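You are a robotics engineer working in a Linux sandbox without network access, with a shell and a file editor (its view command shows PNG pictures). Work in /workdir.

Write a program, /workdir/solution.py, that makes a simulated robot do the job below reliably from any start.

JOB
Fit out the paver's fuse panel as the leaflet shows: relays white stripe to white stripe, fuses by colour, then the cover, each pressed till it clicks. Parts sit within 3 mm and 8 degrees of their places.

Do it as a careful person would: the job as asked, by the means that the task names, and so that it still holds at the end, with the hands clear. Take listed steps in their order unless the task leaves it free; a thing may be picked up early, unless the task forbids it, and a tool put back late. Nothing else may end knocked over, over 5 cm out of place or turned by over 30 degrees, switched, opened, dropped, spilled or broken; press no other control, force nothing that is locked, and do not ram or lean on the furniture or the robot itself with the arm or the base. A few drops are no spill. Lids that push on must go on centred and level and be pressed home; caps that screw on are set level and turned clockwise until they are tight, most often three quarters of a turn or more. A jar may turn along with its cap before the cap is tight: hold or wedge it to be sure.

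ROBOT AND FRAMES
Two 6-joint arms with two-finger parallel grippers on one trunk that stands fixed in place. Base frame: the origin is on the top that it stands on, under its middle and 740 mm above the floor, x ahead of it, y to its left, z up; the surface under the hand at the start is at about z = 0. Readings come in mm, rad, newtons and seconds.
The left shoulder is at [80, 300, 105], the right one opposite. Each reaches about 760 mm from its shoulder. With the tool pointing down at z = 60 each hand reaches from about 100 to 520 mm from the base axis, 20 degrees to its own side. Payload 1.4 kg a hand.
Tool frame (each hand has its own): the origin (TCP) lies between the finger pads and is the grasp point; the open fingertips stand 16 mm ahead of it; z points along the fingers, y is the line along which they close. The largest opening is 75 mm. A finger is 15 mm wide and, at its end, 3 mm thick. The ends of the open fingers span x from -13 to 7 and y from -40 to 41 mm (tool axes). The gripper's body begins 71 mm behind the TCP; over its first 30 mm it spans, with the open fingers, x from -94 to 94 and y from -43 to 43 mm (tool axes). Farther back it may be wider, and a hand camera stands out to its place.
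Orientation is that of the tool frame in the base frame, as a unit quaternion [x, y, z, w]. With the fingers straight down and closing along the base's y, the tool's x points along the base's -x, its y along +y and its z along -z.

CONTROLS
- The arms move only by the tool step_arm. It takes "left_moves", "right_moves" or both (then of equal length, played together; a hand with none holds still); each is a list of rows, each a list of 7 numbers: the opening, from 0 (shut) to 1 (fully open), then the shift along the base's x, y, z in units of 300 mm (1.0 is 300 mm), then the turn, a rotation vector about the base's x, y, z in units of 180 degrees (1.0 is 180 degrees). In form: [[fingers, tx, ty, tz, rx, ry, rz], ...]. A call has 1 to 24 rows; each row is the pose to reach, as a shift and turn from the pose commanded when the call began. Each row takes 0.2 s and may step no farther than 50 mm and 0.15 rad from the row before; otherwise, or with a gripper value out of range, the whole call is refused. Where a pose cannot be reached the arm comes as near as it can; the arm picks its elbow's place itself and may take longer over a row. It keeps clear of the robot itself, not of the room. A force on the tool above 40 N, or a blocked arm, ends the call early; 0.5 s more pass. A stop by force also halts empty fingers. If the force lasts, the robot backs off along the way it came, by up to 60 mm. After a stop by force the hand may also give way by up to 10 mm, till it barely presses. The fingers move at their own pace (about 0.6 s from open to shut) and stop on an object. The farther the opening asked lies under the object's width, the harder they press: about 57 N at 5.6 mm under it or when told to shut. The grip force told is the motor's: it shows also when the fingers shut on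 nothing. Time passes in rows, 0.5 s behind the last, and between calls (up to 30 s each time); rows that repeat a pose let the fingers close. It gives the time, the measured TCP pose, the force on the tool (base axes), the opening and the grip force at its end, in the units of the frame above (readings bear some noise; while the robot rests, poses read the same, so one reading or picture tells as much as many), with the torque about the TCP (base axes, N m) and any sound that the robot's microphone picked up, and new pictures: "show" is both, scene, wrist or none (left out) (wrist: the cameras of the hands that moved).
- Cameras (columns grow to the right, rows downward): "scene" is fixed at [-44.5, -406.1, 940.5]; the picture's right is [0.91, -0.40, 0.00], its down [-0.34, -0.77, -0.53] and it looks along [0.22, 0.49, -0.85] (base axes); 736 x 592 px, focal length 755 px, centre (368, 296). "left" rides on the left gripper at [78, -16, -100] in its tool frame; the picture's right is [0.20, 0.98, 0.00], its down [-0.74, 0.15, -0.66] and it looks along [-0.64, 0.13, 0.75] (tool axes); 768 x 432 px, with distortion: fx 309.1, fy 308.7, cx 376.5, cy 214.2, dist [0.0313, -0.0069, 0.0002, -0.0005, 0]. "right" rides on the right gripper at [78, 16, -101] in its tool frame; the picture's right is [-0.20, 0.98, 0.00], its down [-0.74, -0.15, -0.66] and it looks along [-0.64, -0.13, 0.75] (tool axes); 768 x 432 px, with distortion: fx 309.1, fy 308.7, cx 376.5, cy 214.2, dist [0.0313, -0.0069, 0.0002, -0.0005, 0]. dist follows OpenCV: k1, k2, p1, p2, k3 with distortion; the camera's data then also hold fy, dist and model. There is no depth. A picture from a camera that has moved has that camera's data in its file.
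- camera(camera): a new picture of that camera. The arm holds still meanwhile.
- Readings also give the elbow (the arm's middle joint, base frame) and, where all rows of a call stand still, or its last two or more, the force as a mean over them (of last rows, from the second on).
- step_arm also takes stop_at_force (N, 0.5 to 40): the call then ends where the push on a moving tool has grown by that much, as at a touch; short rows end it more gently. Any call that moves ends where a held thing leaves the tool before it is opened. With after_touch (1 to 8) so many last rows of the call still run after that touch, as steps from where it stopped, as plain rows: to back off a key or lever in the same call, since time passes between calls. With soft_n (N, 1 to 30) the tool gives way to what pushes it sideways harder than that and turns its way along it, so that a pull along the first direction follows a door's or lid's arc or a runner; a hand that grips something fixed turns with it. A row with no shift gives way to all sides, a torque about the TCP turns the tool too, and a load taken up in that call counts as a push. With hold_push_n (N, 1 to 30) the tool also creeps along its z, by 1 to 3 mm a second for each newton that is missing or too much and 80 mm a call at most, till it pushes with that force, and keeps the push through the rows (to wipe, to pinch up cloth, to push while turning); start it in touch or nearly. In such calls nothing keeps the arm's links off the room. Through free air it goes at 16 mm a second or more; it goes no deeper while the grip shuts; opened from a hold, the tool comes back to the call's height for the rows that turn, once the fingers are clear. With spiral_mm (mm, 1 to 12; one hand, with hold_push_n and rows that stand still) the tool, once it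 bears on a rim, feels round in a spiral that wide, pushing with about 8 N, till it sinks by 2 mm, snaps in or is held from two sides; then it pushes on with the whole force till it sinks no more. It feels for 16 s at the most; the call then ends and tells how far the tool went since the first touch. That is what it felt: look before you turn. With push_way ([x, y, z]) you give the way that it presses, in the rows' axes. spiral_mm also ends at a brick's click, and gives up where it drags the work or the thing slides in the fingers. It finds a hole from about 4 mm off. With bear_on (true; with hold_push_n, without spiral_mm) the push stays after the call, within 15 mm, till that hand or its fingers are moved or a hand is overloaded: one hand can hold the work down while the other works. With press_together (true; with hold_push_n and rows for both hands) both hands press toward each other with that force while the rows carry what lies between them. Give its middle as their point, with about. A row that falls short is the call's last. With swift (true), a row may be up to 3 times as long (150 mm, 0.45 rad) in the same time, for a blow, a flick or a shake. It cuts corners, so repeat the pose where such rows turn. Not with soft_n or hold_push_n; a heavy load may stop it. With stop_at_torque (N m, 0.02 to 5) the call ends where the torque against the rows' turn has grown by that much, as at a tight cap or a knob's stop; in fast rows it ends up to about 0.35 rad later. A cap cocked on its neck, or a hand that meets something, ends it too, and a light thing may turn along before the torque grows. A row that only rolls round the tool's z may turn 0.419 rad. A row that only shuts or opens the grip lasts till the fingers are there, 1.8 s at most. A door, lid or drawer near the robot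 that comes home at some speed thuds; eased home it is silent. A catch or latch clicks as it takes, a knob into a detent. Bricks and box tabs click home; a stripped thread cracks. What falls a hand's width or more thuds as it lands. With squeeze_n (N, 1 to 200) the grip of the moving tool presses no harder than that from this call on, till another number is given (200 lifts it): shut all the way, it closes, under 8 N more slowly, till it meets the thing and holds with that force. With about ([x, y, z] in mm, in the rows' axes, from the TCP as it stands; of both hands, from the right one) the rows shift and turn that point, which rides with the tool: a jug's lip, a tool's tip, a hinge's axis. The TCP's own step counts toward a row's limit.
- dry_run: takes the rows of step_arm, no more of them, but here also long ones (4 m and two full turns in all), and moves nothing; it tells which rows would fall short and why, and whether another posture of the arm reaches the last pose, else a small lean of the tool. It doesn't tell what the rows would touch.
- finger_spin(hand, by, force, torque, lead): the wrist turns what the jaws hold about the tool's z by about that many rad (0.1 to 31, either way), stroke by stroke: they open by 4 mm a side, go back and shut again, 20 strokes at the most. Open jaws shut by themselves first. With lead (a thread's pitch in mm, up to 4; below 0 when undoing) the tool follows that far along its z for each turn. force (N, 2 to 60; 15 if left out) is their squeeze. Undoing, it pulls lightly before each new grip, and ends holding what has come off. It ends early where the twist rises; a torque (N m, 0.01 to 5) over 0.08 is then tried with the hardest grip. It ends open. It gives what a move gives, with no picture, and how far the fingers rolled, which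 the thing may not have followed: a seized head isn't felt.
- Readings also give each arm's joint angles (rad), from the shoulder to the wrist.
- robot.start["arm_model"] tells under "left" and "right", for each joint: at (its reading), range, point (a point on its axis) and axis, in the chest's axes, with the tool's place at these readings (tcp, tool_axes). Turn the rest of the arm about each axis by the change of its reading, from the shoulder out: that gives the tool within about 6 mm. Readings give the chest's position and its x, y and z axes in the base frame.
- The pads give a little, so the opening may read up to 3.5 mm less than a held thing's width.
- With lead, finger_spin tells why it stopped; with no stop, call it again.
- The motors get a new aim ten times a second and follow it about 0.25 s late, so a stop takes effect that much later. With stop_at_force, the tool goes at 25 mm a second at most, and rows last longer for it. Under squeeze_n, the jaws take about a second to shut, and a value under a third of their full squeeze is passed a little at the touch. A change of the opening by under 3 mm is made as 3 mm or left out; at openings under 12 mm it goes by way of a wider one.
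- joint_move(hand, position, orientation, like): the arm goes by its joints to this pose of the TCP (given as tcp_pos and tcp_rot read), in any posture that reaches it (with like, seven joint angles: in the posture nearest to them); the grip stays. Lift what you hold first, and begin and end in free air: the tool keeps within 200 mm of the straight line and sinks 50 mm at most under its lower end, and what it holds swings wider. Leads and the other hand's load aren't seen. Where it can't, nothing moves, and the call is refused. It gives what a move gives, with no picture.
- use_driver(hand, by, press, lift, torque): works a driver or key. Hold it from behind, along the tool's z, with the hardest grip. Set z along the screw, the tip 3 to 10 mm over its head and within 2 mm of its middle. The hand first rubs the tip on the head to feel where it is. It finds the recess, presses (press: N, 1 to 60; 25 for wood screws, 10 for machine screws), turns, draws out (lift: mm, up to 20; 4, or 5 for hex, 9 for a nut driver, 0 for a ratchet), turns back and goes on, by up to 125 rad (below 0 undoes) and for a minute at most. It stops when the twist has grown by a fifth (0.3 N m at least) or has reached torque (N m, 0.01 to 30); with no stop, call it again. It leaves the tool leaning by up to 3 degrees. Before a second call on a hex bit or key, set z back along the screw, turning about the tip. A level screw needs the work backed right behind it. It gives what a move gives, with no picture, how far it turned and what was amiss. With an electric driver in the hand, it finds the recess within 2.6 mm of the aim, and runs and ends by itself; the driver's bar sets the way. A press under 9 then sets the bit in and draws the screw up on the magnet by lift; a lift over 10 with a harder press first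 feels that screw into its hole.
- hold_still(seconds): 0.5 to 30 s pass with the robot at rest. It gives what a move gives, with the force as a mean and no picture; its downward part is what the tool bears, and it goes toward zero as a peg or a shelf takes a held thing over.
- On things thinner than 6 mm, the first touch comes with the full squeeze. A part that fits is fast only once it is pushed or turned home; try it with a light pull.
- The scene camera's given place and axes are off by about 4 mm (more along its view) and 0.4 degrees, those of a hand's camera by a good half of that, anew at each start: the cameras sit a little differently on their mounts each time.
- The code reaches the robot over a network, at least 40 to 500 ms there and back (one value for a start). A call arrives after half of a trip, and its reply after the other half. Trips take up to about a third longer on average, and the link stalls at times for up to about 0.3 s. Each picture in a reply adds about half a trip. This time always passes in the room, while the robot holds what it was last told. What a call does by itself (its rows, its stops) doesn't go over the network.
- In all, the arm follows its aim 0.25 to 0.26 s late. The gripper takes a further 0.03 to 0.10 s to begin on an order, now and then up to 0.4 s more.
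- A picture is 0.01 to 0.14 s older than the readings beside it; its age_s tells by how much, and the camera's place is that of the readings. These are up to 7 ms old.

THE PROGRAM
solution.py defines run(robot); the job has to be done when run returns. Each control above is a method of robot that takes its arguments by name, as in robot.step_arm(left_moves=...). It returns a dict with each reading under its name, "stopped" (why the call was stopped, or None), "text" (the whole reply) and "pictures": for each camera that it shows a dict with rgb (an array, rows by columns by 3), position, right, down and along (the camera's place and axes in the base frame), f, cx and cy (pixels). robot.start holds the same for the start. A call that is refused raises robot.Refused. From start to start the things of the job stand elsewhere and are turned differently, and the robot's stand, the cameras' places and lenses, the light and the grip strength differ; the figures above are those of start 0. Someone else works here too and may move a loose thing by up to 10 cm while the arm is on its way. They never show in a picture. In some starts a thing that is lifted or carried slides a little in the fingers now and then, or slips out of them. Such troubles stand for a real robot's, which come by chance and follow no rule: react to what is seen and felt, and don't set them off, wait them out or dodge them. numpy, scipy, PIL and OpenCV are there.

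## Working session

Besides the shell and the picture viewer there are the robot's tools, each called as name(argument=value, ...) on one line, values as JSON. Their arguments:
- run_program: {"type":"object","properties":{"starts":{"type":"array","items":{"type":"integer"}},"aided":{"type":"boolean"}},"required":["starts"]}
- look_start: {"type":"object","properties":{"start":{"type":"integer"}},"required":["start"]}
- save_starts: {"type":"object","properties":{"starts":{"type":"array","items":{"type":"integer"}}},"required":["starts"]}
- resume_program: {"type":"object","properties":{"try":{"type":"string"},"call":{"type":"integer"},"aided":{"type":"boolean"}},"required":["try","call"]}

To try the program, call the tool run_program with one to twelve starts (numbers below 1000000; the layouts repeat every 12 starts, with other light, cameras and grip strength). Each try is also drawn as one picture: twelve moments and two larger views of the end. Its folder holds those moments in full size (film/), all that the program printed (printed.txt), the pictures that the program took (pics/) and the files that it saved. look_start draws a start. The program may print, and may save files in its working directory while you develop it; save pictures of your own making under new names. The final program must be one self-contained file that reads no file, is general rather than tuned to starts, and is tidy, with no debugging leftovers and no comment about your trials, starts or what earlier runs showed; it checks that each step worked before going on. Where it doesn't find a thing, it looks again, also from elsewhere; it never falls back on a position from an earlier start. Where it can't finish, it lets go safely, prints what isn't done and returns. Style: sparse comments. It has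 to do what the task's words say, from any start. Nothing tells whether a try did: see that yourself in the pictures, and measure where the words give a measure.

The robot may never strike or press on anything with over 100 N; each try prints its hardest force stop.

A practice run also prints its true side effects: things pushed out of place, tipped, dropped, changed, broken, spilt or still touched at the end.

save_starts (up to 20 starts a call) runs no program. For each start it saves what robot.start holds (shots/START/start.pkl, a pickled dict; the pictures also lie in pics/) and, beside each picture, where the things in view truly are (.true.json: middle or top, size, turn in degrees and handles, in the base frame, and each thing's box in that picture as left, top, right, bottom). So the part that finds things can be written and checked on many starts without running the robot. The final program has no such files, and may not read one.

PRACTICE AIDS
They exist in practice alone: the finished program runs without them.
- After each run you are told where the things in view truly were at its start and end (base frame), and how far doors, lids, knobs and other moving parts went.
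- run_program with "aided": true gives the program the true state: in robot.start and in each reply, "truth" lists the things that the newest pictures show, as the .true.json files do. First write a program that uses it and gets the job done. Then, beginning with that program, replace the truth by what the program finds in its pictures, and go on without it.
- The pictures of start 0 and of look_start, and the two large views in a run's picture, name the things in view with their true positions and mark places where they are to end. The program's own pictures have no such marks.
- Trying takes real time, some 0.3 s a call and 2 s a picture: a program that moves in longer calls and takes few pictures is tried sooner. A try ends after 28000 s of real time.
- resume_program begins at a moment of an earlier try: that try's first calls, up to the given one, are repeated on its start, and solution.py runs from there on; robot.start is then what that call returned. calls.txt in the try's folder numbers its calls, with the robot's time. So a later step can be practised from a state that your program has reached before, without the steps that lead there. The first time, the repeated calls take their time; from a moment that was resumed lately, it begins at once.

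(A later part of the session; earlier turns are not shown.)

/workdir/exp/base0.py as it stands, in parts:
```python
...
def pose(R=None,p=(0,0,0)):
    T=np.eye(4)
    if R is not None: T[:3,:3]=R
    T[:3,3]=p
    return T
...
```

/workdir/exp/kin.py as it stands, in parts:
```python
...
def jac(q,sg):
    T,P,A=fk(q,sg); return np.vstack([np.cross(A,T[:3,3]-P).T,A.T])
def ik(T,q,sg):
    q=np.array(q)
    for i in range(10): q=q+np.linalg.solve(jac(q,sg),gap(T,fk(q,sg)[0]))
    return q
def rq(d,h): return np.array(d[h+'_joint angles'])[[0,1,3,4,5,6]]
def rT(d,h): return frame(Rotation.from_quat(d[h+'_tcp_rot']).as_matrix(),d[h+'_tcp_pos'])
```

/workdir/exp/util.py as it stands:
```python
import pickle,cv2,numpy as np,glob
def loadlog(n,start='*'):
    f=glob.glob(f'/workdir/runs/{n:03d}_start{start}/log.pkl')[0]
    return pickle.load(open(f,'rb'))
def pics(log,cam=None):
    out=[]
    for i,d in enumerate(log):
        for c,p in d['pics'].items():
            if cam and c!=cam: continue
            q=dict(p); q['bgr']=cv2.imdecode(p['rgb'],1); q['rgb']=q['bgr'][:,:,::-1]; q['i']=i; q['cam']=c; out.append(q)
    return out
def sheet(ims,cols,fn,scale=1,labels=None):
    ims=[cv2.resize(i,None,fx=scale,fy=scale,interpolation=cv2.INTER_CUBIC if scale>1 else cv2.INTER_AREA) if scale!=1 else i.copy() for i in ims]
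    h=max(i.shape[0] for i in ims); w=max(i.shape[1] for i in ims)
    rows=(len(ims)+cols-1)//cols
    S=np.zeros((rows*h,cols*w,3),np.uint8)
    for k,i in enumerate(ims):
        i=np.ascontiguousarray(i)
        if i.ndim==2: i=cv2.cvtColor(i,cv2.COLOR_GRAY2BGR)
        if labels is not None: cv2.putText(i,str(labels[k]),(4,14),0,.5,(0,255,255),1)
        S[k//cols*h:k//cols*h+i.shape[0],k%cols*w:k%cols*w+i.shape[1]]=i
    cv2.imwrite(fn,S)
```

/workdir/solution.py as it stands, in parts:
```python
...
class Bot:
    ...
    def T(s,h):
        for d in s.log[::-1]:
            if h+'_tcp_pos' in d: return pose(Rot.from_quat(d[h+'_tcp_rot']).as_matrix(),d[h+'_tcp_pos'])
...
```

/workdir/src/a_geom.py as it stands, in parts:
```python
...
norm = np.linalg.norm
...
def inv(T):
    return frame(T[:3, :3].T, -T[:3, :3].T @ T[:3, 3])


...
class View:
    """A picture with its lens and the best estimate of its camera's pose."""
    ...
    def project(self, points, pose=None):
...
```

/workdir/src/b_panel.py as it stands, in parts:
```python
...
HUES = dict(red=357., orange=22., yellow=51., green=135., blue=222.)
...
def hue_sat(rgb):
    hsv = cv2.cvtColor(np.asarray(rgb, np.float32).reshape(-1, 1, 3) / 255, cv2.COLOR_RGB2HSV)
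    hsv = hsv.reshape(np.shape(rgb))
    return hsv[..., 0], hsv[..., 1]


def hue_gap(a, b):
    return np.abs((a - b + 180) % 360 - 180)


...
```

```bash
cd /workdir && python -c "
import sys; sys.path.insert(0,'exp')
from util import *
L=loadlog(3,0); P=pics(L,'left')
print([p['i'] for p in P])
sheet([P[i]['bgr'] for i in (4,8,12,14,15,16)],2,'v/a.png')
"
```

```text
[0, 1, 2, 3, 4, 5, 6, 7, 8, 9, 10, 11, 12, 13, 14, 15, 16, 17, 20, 22, 23]
```

View /workdir/v/a.png

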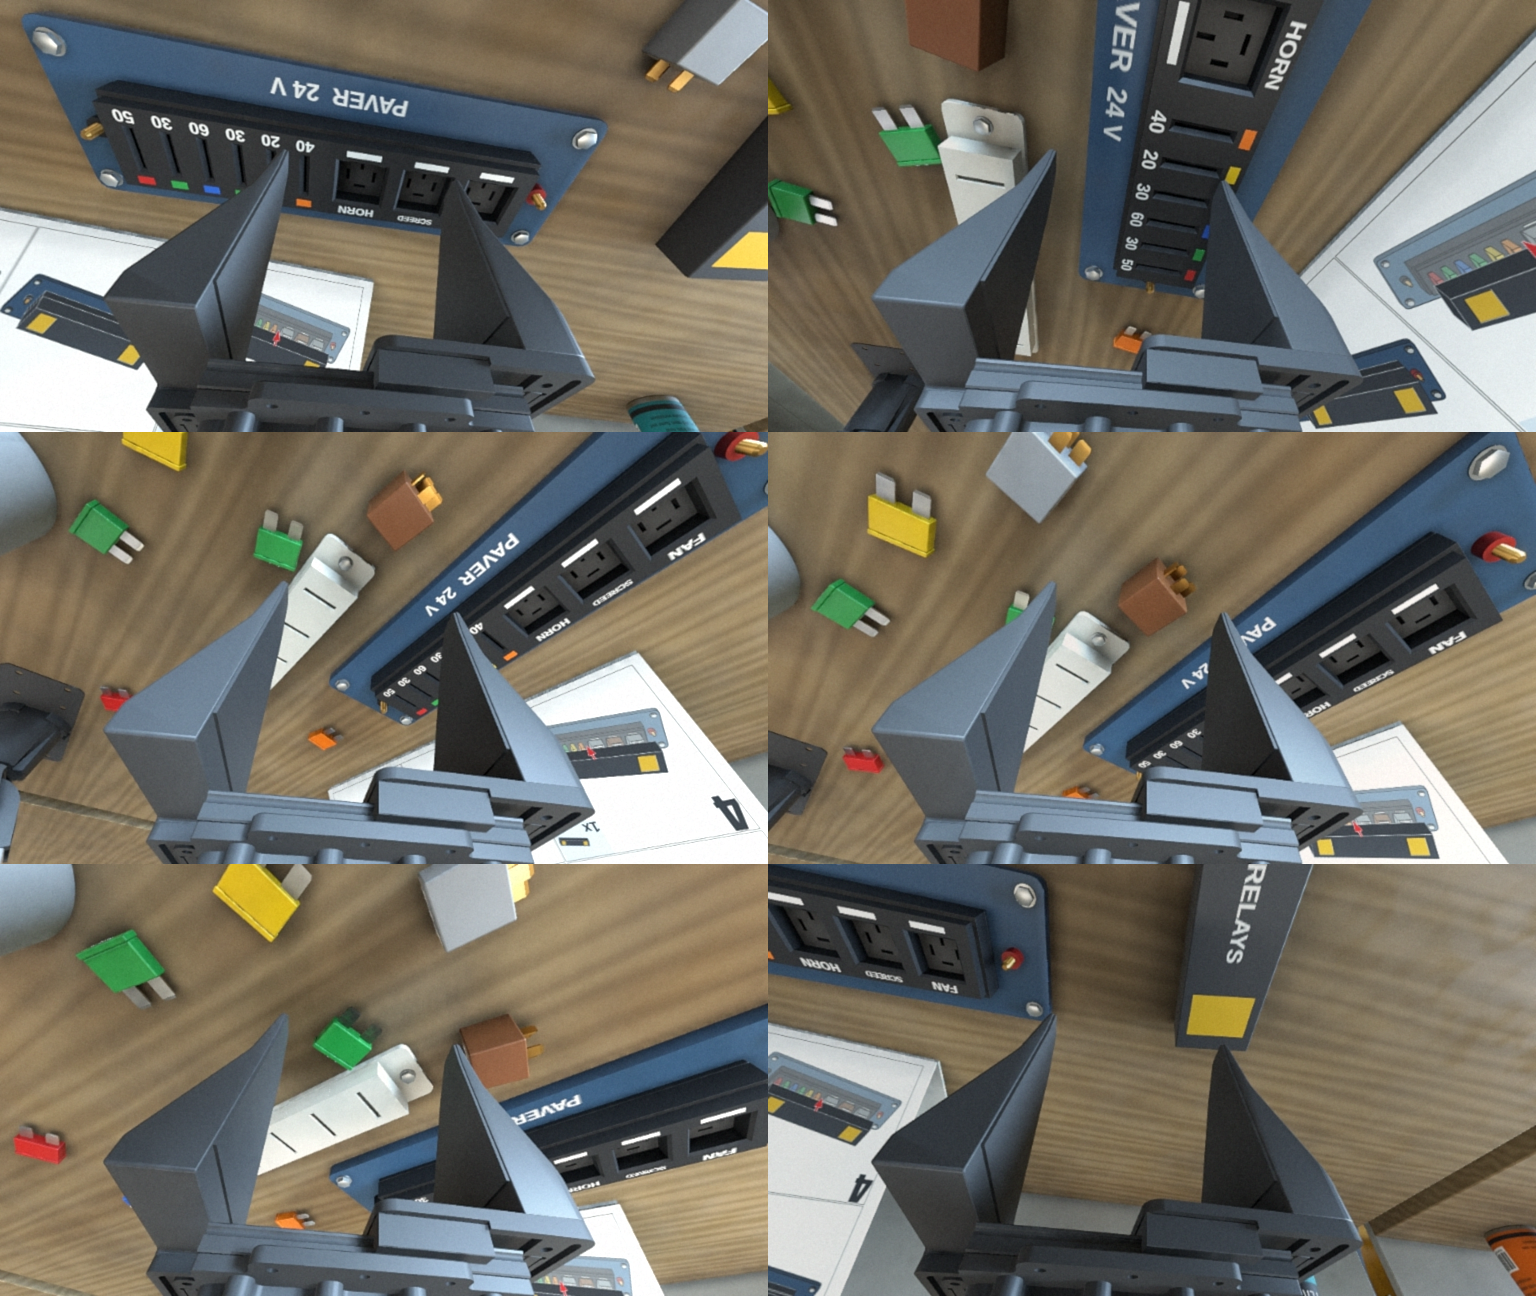

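```bash
cd /workdir && cat exp/t4.py; cat > exp/t7.py <<'EOF'
exec(open('exp/kin.py').read())
for s in (13,14,23):
    L=loadlog(5,s)
    for h,sg in (('left',1),('right',-1)):
        X=[];Y=[]
        for d in L:
            if 'cmd' in d and h in d['cmd'] and h+'_force' in d:
                q=rq(d,h); c=ik(d['cmd'][h],q,sg)
                if np.abs(c-q).max()>.04: continue
                J=jac(q,sg); J[:3]/=1000
                F=np.r_[d[h+'_force'],d[h+'_moment']]
                X.append(c-q); Y.append(J.T@F)
        X=np.array(X);Y=np.array(Y)
        out=[]
        for j in range(6):
            A=np.c_[X[:,j],np.ones(len(X))]; k=np.linalg.lstsq(A,Y[:,j],rcond=None)[0]
            out.append('%.1f%+.2f(%.2f/%.2f)'%(k[0],k[1],(Y[:,j]-A@k).std(),Y[:,j].std()))
        print(s,h,len(X),*out)
EOF
python exp/t7.py; python exp/t6.py | grep -A2 "\[\] cost"
```

```text
exec(open('exp/kin.py').read())
PAN={13:(335,50),14:(335,50),23:(335,-50)}
out={}
for s in (13,14,23):
  log=loadlog(5,s); Tp=shift(*PAN[s],0)
  for h,sg in (('left',1),('right',-1)):
    R=[]
    for p in pics(log,h)[1:]:
        d=log[p['i']]; v=View(p); T=find_panel(v)
        if T is None: continue
        v.pose=Tp@inv(T)@v.pose
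        info=sight_panel(v,Tp,np.r_[[30]*3,[.2]*3],10)
        if info is None: continue
        q=ik(rT(d,h),rq(d,h),sg)
        R.append(dict(q=q,c=ik(d['cmd'][h],q,sg),cam=v.pose,info=info,read=v.read,T=rT(d,h),n=len(v.marks[0]),i=p['i'],W=np.r_[d[h+'_force'],np.array(d[h+'_moment'])*1000]))
    out[s,h]=R; print(s,h,len(R),np.median([r['n'] for r in R]),np.median([np.sqrt(np.diag(np.linalg.inv(r['info']))) for r in R],0)*[1,1,1,57,57,57])
    print('  mount',np.mean([(inv(r['T'])@r['read'])[:3,3] for r in R],0),np.std([(inv(r['T'])@r['read'])[:3,3] for r in R],0))
pickle.dump(out,open('exp/cal.pkl','wb'))
13 left 110 -43.3+0.02(0.31/0.41) 29.5+0.31(0.57/0.76) -115.9-0.33(0.82/2.01) 49.1-0.12(1.17/1.38) -3.6-0.03(0.20/0.20) -10.4+0.02(0.09/0.14)
13 right 104 -49.1-0.01(0.32/0.41) 51.2+0.37(1.02/1.41) -130.9+0.58(1.38/2.73) 84.4+0.52(1.48/2.14) 0.0-0.04(0.15/0.15) -6.7-0.03(0.15/0.17)
14 left 110 -46.5-0.02(0.27/0.38) 30.7+0.43(0.62/0.83) -121.8-0.29(0.64/2.12) 55.1+0.17(1.14/1.46) 0.6+0.06(0.18/0.18) -11.9-0.04(0.10/0.15)
14 right 100 -44.5+0.04(0.33/0.39) 40.5+0.15(0.99/1.34) -123.3-0.57(1.22/2.53) 65.7+0.01(1.62/2.14) -1.6-0.05(0.14/0.14) -9.5-0.02(0.14/0.17)
23 left 54 -49.7+0.09(0.38/0.45) 34.7+0.46(0.92/1.20) -119.6-1.11(1.33/2.51) -2.6-0.64(2.05/2.05) -6.3-0.02(0.18/0.19) -4.6+0.04(0.17/0.19)
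23 right 110 -39.5+0.02(0.22/0.33) 33.5+0.27(0.53/0.76) -113.9-0.33(0.70/2.07) 36.4+0.25(1.20/1.38) -0.7+0.06(0.19/0.19) -8.0-0.01(0.09/0.14)
13 left [] cost 77 [0.34 0.34 0.38 0.08 0.09 0.07] 
   off [ 0.49 -0.17 -0.62  3.19  1.76 -4.71] mr [-0.12  0.09  0.03] mp [ 3.3   2.02 -2.7 ] 
   br [ 0.02 -0.58 -0.05] bp [16.04 -4.34 -8.65] lash [-0.19 -0.09 -0.03 -0.08 -0.14 -0.07] sag [0.03 0.09 0.36 0.66]
13 right [] cost 92 [0.42 0.38 0.28 0.06 0.09 0.08] 
   off [-0.05 -0.27  0.98  2.47 -0.05 -3.  ] mr [0.12 0.19 0.14] mp [-0.88  0.56 -4.82] 
   br [-0.15 -1.29 -0.01] bp [ 18.06   4.38 -10.28] lash [-0.2  -0.07  0.01 -0.06 -0.1  -0.04] sag [ 0.07 -0.08  0.53  0.69]
14 left [] cost 86 [0.39 0.34 0.37 0.07 0.08 0.08] 
   off [ 0.13  0.7  -0.75  2.36  0.99 -2.29] mr [-0.08  0.03  0.11] mp [-0.83  0.9  -1.64] 
   br [ 0.21 -1.54 -0.01] bp [15.6  -2.45 -9.33] lash [-0.17 -0.08 -0.03 -0.08 -0.11 -0.07] sag [0.02 0.11 0.44 0.63]
14 right [] cost 57 [0.33 0.22 0.32 0.05 0.08 0.07] 
   off [ 0.55 -0.02 -0.4  -1.97  1.62 -1.02] mr [-0.26  0.16  0.12] mp [-0.05  0.48  3.14] 
   br [-0.17 -0.72  0.06] bp [-4.34  2.31 -6.3 ] lash [-0.19 -0.03 -0.01 -0.06 -0.1  -0.07] sag [0.04 0.02 0.3  0.59]
23 left [] cost 53 [0.34 0.3  0.34 0.09 0.08 0.06] 
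   off [ 0.39 -0.14  0.38  3.87  2.38  2.33] mr [-0.02  0.1   0.1 ] mp [-1.56 -0.58 -4.05] 
   br [-0.33 -1.03 -0.04] bp [25.09 -6.55 -9.77] lash [-0.21 -0.11 -0.01 -0.05 -0.08 -0.11] sag [ 0.05 -0.01  0.46  0.81]
23 right [] cost 50 [0.25 0.27 0.25 0.06 0.07 0.04] 
   off [0.63 0.31 0.56 2.05 2.41 0.71] mr [ 0.04 -0.03  0.04] mp [-2.17  0.76 -1.64] 
   br [ 0.3  -1.08  0.07] bp [15.83  2.29 -7.39] lash [-0.21 -0.08 -0.04 -0.05 -0.15 -0.1 ] sag [ 0.04 -0.03  0.34  0.57]
```

```bash
cd /workdir && cat > exp/t8.py <<'EOF'
exec(open('exp/kin.py').read())
cal=pickle.load(open('exp/cal.pkl','rb'))
for s in (13,14,23):
    T={}
    for d in loadlog(4,s):
        for t in d.get('truth',[]): T[(t['name'],tuple(t['centre']))]=t
    log=loadlog(5,s); V=[]
    for h in ('left','right'):
        P={p['i']:p for p in pics(log,h)}
        for r in cal[s,h]:
            v=View(P[r['i']]); v.pose=r['cam']; V.append(v)
    for (n,c),t in T.items():
        col=n.split()[0]
        if col not in HUES or t['tilt']!=89: continue
        rays=[]
        for v in V:
            uv=v.project(np.array(c,float))
            if not(40<uv[0]<728 and 30<uv[1]<330) or abs(uv[0]-374)<(uv[1]-130)*.7: continue
            hue,sat=hue_sat(v.rgb); m=((hue_gap(hue,HUES[col])<12)&(sat>.62)).astype(np.uint8)
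            k,lab,st,ce=cv2.connectedComponentsWithStats(m)
            ok=[j for j in range(1,k) if st[j,4]>200 and norm(ce[j]-uv)<30]
            if len(ok)==1: rays.append((v.pose[:3,3],v.rays(ce[ok[0]])[0]))
        if len(rays)<5: continue
        for it in range(3):
            A=sum(np.eye(3)-np.outer(d,d) for o,d in rays); b=sum((np.eye(3)-np.outer(d,d))@o for o,d in rays)
            X=np.linalg.solve(A,b); e=np.array([norm(np.cross(X-o,d)) for o,d in rays]); rays=[r for r,x in zip(rays,e) if x<max(1,2*np.median(e))]
        print(s,n,c,t['yaw'],len(rays),X,'d',X-c,'res %.2f'%np.median(e),'sd',np.sqrt(np.diag(np.linalg.inv(A)))*np.median(e))
EOF
python exp/t8.py; cat shots/1/pics/000_scene.true.json | head -60
```

```text
13 orange fuse (383.0, -180.0, 4.0) -166.0 29 [ 394.97 -178.4    -0.01] d [11.97  1.6  -4.01] res 0.37 sd [0.19 0.18 0.18]
13 green fuse (256.0, -83.0, 4.0) -177.0 15 [270.54 -83.35  -1.67] d [14.54 -0.35 -5.67] res 0.52 sd [0.47 0.55 0.65]
13 blue fuse (314.0, -337.0, 4.0) -130.0 9 [ 321.78 -334.25   -1.01] d [ 7.78  2.75 -5.01] res 0.35 sd [0.3  0.73 0.39]
13 green fuse (147.0, -157.0, 4.0) 161.0 5 [ 158.23 -158.23   -0.37] d [11.23 -1.23 -4.37] res 0.17 sd [0.13 0.66 0.45]
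13 red fuse (176.0, -267.0, 4.0) 89.0 8 [ 180.42 -276.03   -0.43] d [ 4.42 -9.03 -4.43] res 0.21 sd [0.08 0.58 0.31]
14 yellow fuse (255.0, -65.0, 4.0) -101.0 17 [261.41 -58.47  -0.19] d [ 6.41  6.53 -4.19] res 0.35 sd [0.13 0.24 0.28]
14 green fuse (303.0, -222.0, 4.0) 35.0 14 [ 301.56 -225.65   -0.15] d [-1.44 -3.65 -4.15] res 0.32 sd [0.19 0.42 0.29]
23 orange fuse (291.0, -277.0, 4.0) 110.0 14 [ 298.37 -284.9     0.19] d [ 7.37 -7.9  -3.81] res 0.43 sd [0.2  0.32 0.31]
23 blue fuse (325.0, -387.0, 4.0) -156.0 8 [ 335.23 -384.01    0.44] d [10.23  2.99 -3.56] res 0.19 sd [0.22 0.54 0.33]
{"time_s": 0.0, "things": [{"name": "orange fuse", "centre": [383.0, -180.0, 4.0], "size": [9.0, 29.0, 34.0], "yaw": -166.0, "tilt": 89, "foot_top_z": [-1.0, 9.0], "box": [409, 278, 429, 291]}, {"name": "yellow fuse", "centre": [142.0, -49.0, 4.0], "size": [9.0, 29.0, 34.0], "yaw": -50.0, "tilt": 89, "foot_top_z": [-1.0, 9.0], "box": [457, 362, 474, 377]}, {"name": "green fuse", "centre": [256.0, -83.0, 4.0], "size": [9.0, 29.0, 34.0], "yaw": -177.0, "tilt": 89, "foot_top_z": [-1.0, 9.0], "box": [420, 324, 440, 338]}, {"name": "blue fuse", "centre": [314.0, -337.0, 4.0], "size": [9.0, 29.0, 34.0], "yaw": -130.0, "tilt": 89, "foot_top_z": [-1.0, 9.0], "box": [484, 265, 503, 276]}, {"name": "green fuse", "centre": [147.0, -157.0, 4.0], "size": [9.0, 29.0, 34.0], "yaw": 161.0, "tilt": 89, "foot_top_z": [-1.0, 9.0], "box": [490, 333, 511, 349]}, {"name": "red fuse", "centre": [176.0, -267.0, 4.0], "size": [9.0, 29.0, 34.0], "yaw": 89.0, "tilt": 89, "foot_top_z": [-1.0, 9.0], "box": [515, 303, 536, 318]}, {"name": "brown relay", "centre": [77.0, 54.0, 14.0], "size": [28.0, 28.0, 38.0], "yaw": 61.0, "tilt": 90, "foot_top_z": [0.0, 28.0], "box": [441, 396, 468, 422]}, {"name": "grey relay",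 "centre": [187.0, 57.0, 14.0], "size": [28.0, 28.0, 38.0], "yaw": -147.0, "tilt": 90, "foot_top_z": [0.0, 28.0], "box": [394, 367, 418, 391]}, {"name": "fuse panel cover", "centre": [387.0, 391.0, 18.0], "size": [253.0, 59.0, 36.0], "yaw": 58.0, "tilt": 0, "foot_top_z": [0.0, 36.0], "box": [101, 381, 260, 440]}, {"name": "terminals box", "centre": [665.0, -430.0, 30.0], "size": [140.0, 100.0, 60.0], "yaw": -95.0, "tilt": 0, "foot_top_z": [0.0, 60.0], "box": [372, 163, 442, 216]}, {"name": "fuse panel leaflet", "centre": [578.0, 20.0, 133.0], "size": [420.0, 193.0, 265.0], "yaw": -84.0, "tilt": 0, "foot_top_z": [0.0, 265.0], "box": [194, 128, 385, 353]}, {"name": "contact cleaner can", "centre": [665.0, 550.0, 99.0], "size": [66.0, 64.0, 198.0], "yaw": -70.0, "tilt": 0, "foot_top_z": [0.0, 198.0], "box": [0, 292, 41, 393]}]}
```

```bash
cd /workdir && python -c "
import sys; sys.path.insert(0,'exp')
from util import *
L=loadlog(4,12); P=pics(L,'left')
print([(p['i'],L[p['i']].get('left_width')) for p in P])
sheet([P[i]['bgr'][120:,60:660] for i in (0,2)],1,'v/a.png',2)
"
```

```text
[(0, 75.0), (2, 0.0), (3, 0.0), (4, 0.0), (5, 0.0)]
```

View /workdir/v/a.png

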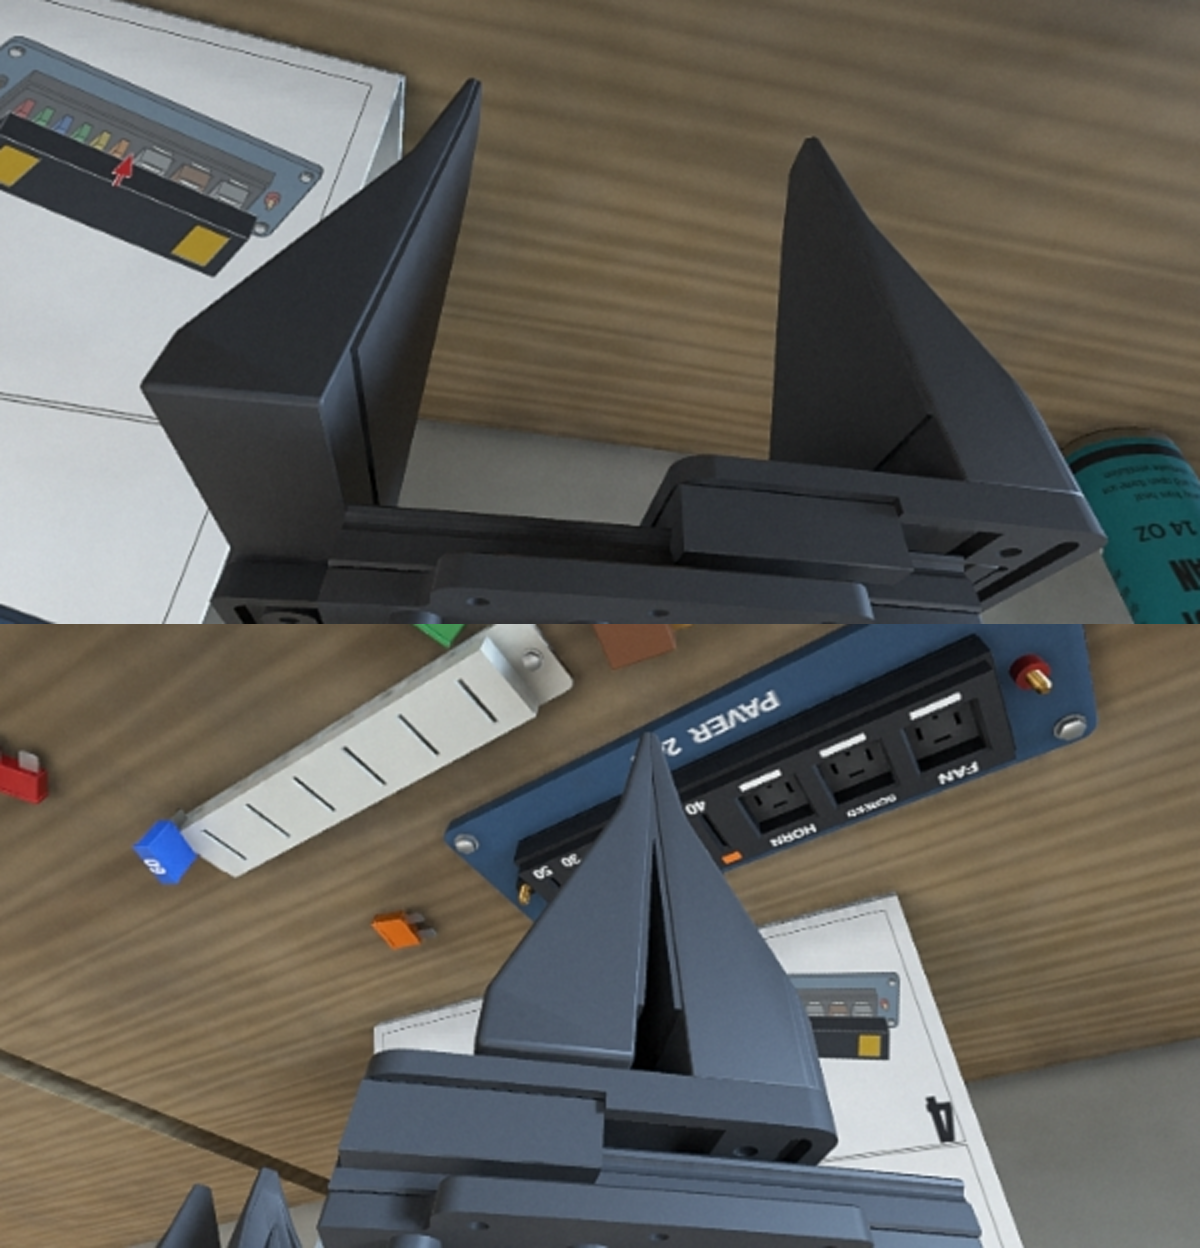

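```bash
cd /workdir && cat > exp/t9.py <<'EOF'
exec(open('exp/kin.py').read())
L=loadlog(4,12); P=pics(L,'left'); v=View(P[0]); v.pose=inv(rT(L[0],'left'))@v.read
print(v.pose)
def tri(a,b,s):
    a=np.array(a)/2+[60,120]; b=(np.array(b)-[0,624])/2+[60,120]
    o=v.pose[:3,3]; rays=[(o+[0,s*37.5,0],v.rays(a)[0]),(o,v.rays(b)[0])]
    A=sum(np.eye(3)-np.outer(d,d) for o,d in rays); B=sum((np.eye(3)-np.outer(d,d))@o for o,d in rays)
    X=np.linalg.solve(A,B); return X,[round(norm(np.cross(X-o,d)),1) for o,d in rays]
print('tipL',tri((472,80),(645,732),1))
print('outer corner',tri((142,385),(476,1050),1))
print('shoulder',tri((177,332),(486,990),1))
print('inner corner',tri((322,400),(632,1062),1))
print('pad end',tri((356,346),(641,1004),1))
print('tipR',tri((812,139),(653,733),-1))
print('R shoulder',tri((1015,378),(795,985),-1))
print('R base out',tri((1083,492),(822,1090),-1))
print('R base in',tri((965,480),(692,1075),-1))
print('R plate',tri((1104,536),(837,1135),-1))
print('R pad end',tri((932,416),(681,1007),-1))
print('R knee',tri((866,212),(690,828),-1))
EOF
python exp/t9.py; python -c "
import pickle
d=pickle.load(open('shots/0/start.pkl','rb'))
print(d.keys()); print(d['arm_model']['left']); print(d['text'])"
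```

```text
[[  0.2   -0.74  -0.64  77.73]
 [  0.98   0.15   0.13 -17.18]
 [  0.    -0.66   0.75 -99.89]
 [  0.     0.     0.     1.  ]]
tipL (array([ 3.29,  0.82, 14.5 ]), [np.float64(0.3), np.float64(0.3)])
outer corner (array([  3.48, -21.36, -61.13]), [np.float64(0.5), np.float64(0.5)])
shoulder (array([  3.29, -21.68, -53.25]), [np.float64(0.1), np.float64(0.1)])
inner corner (array([  4.05,  -1.98, -61.1 ]), [np.float64(0.4), np.float64(0.4)])
pad end (array([  3.9 ,  -0.75, -53.01]), [np.float64(0.1), np.float64(0.1)])
tipR (array([ 3.18,  2.66, 14.85]), [np.float64(0.3), np.float64(0.3)])
R shoulder (array([  1.9 ,  24.15, -44.38]), [np.float64(0.9), np.float64(0.9)])
R base out (array([  4.59,  22.91, -62.66]), [np.float64(0.2), np.float64(0.2)])
R base in (array([  4.45,   5.61, -62.61]), [np.float64(0.0), np.float64(0.0)])
R plate (array([  2.62,  24.58, -67.27]), [np.float64(0.2), np.float64(0.2)])
R pad end (array([  4.13,   4.81, -53.26]), [np.float64(0.2), np.float64(0.2)])
R knee (array([-0.3 , 10.66, -7.5 ]), [np.float64(2.0), np.float64(2.0)])
dict_keys(['stopped', 'text', 'time_s', 'left_tcp_pos', 'left_tcp_rot', 'left_force', 'left_moment', 'left_width', 'left_finger_force', 'left_joint angles', 'left_elbow', 'right_tcp_pos', 'right_tcp_rot', 'right_force', 'right_moment', 'right_width', 'right_finger_force', 'right_joint angles', 'right_elbow', 'chest position', 'chest axes', 'pictures', 'arm_model'])
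{'at': [0.0103, 0.43494, 0.0, 1.32052, 1.38335, 1.55439, 0.01833], 'range': [[-2.58309, 3.01942], [-1.53589, 2.05949], [0.0, 0.0], [0.03491, 3.05433], [-1.53589, 1.53589], [0.03491, 3.10669], [-2.05949, 2.05949]], 'point': [[60.0, 300.0, -40.9], [80.0, 299.8, 0.0], [80.0, 299.8, 0.0], [191.2, 298.6, 239.5], [443.1, 296.0, 253.5], [482.8, 295.6, 179.6], [443.4, 295.4, 144.2]], 'axis': [[0.0, 0.0, -1.0], [0.0104, 0.9999, 0.0], [0.0, 0.0, 0.0], [0.0104, 0.9999, 0.0], [0.0104, 0.9999, 0.0], [0.9999, -0.0104, 0.0028], [-0.0026, 0.0164, 0.9999]], 'slides': [False, False, False, False, False, False, False], 'tcp': [399.7, 292.9, 13.1], 'tool_axes': [[-1.0, -0.0079, -0.0025], [-0.0079, 0.9998, -0.0164], [0.0026, -0.0164, -0.9999]]}
time_s: 0.0
left_tcp_pos: [399.6, 292.8, 118.1]
left_tcp_rot: [-0.004, 1.0, -0.008, 0.001]
left_force: [0.2, -0.1, 0.0]
left_moment: [-0.02, -0.01, 0.03]
left_width: 75.1
left_finger_force: 0.0
left_joint angles: [0.01, 0.435, 0.0, 1.321, 1.384, 1.555, 0.017]
left_elbow: [191.0, 299.1, 344.1]
right_tcp_pos: [400.3, -292.3, 125.2]
right_tcp_rot: [0.005, 1.0, 0.011, 0.002]
right_force: [-0.4, 0.4, -0.6]
right_moment: [0.01, -0.03, -0.01]
right_width: 75.1
right_finger_force: 0.1
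right_joint angles: [0.009, 0.436, 0.0, 1.29, 1.41, 1.548, 0.019]
right_elbow: [191.9, -298.9, 344.0]
chest position: [-0.0, -0.0, 105.0]
chest axes: [[1.0, 0.0, 0.0], [0.0, 1.0, 0.0], [0.0, 0.0, 1.0]]
```

```bash
cd /workdir && cat >> exp/t9.py <<'EOF'
o=v.pose[:3,3]
for px,y in (((481,84),-36),((480,110),-36),((466,185),-36.5),((445,295),-37),((422,400),-38),((400,508),-39),((378,503),-38.5),((792,165),39.3),((783,240),39.5),((775,350),40),((770,455),41),((875,470),42)):
    r=v.rays(np.array(px)/2+[60,120])[0]; print(px,o+r*(y-o[1])/r[1])
EOF
python exp/t9.py | tail -12; python -c "
import sys; sys.path.insert(0,'exp')
from util import *
ims=[]
for s in (12,15,17,19):
    L=loadlog(4,s); ims.append(pics(L,'scene')[0]['bgr'])
sheet(ims,2,'v/a.png',1)
"
```

```text
(481, 84) [ -2.79 -36.    22.35]
(480, 110) [-10.4  -36.    22.87]
(466, 185) [-24.16 -36.5   11.14]
(445, 295) [-42.64 -37.    -7.3 ]
(422, 400) [-59.46 -38.   -24.5 ]
(400, 508) [-79.03 -39.   -40.3 ]
(378, 503) [-46.67 -38.5  -52.03]
(792, 165) [-6.37 39.3  16.32]
(783, 240) [-19.36  39.5    3.57]
(775, 350) [-35.9   40.   -16.07]
(770, 455) [-50.69  41.   -33.67]
(875, 470) [-13.54  42.   -53.41]
```

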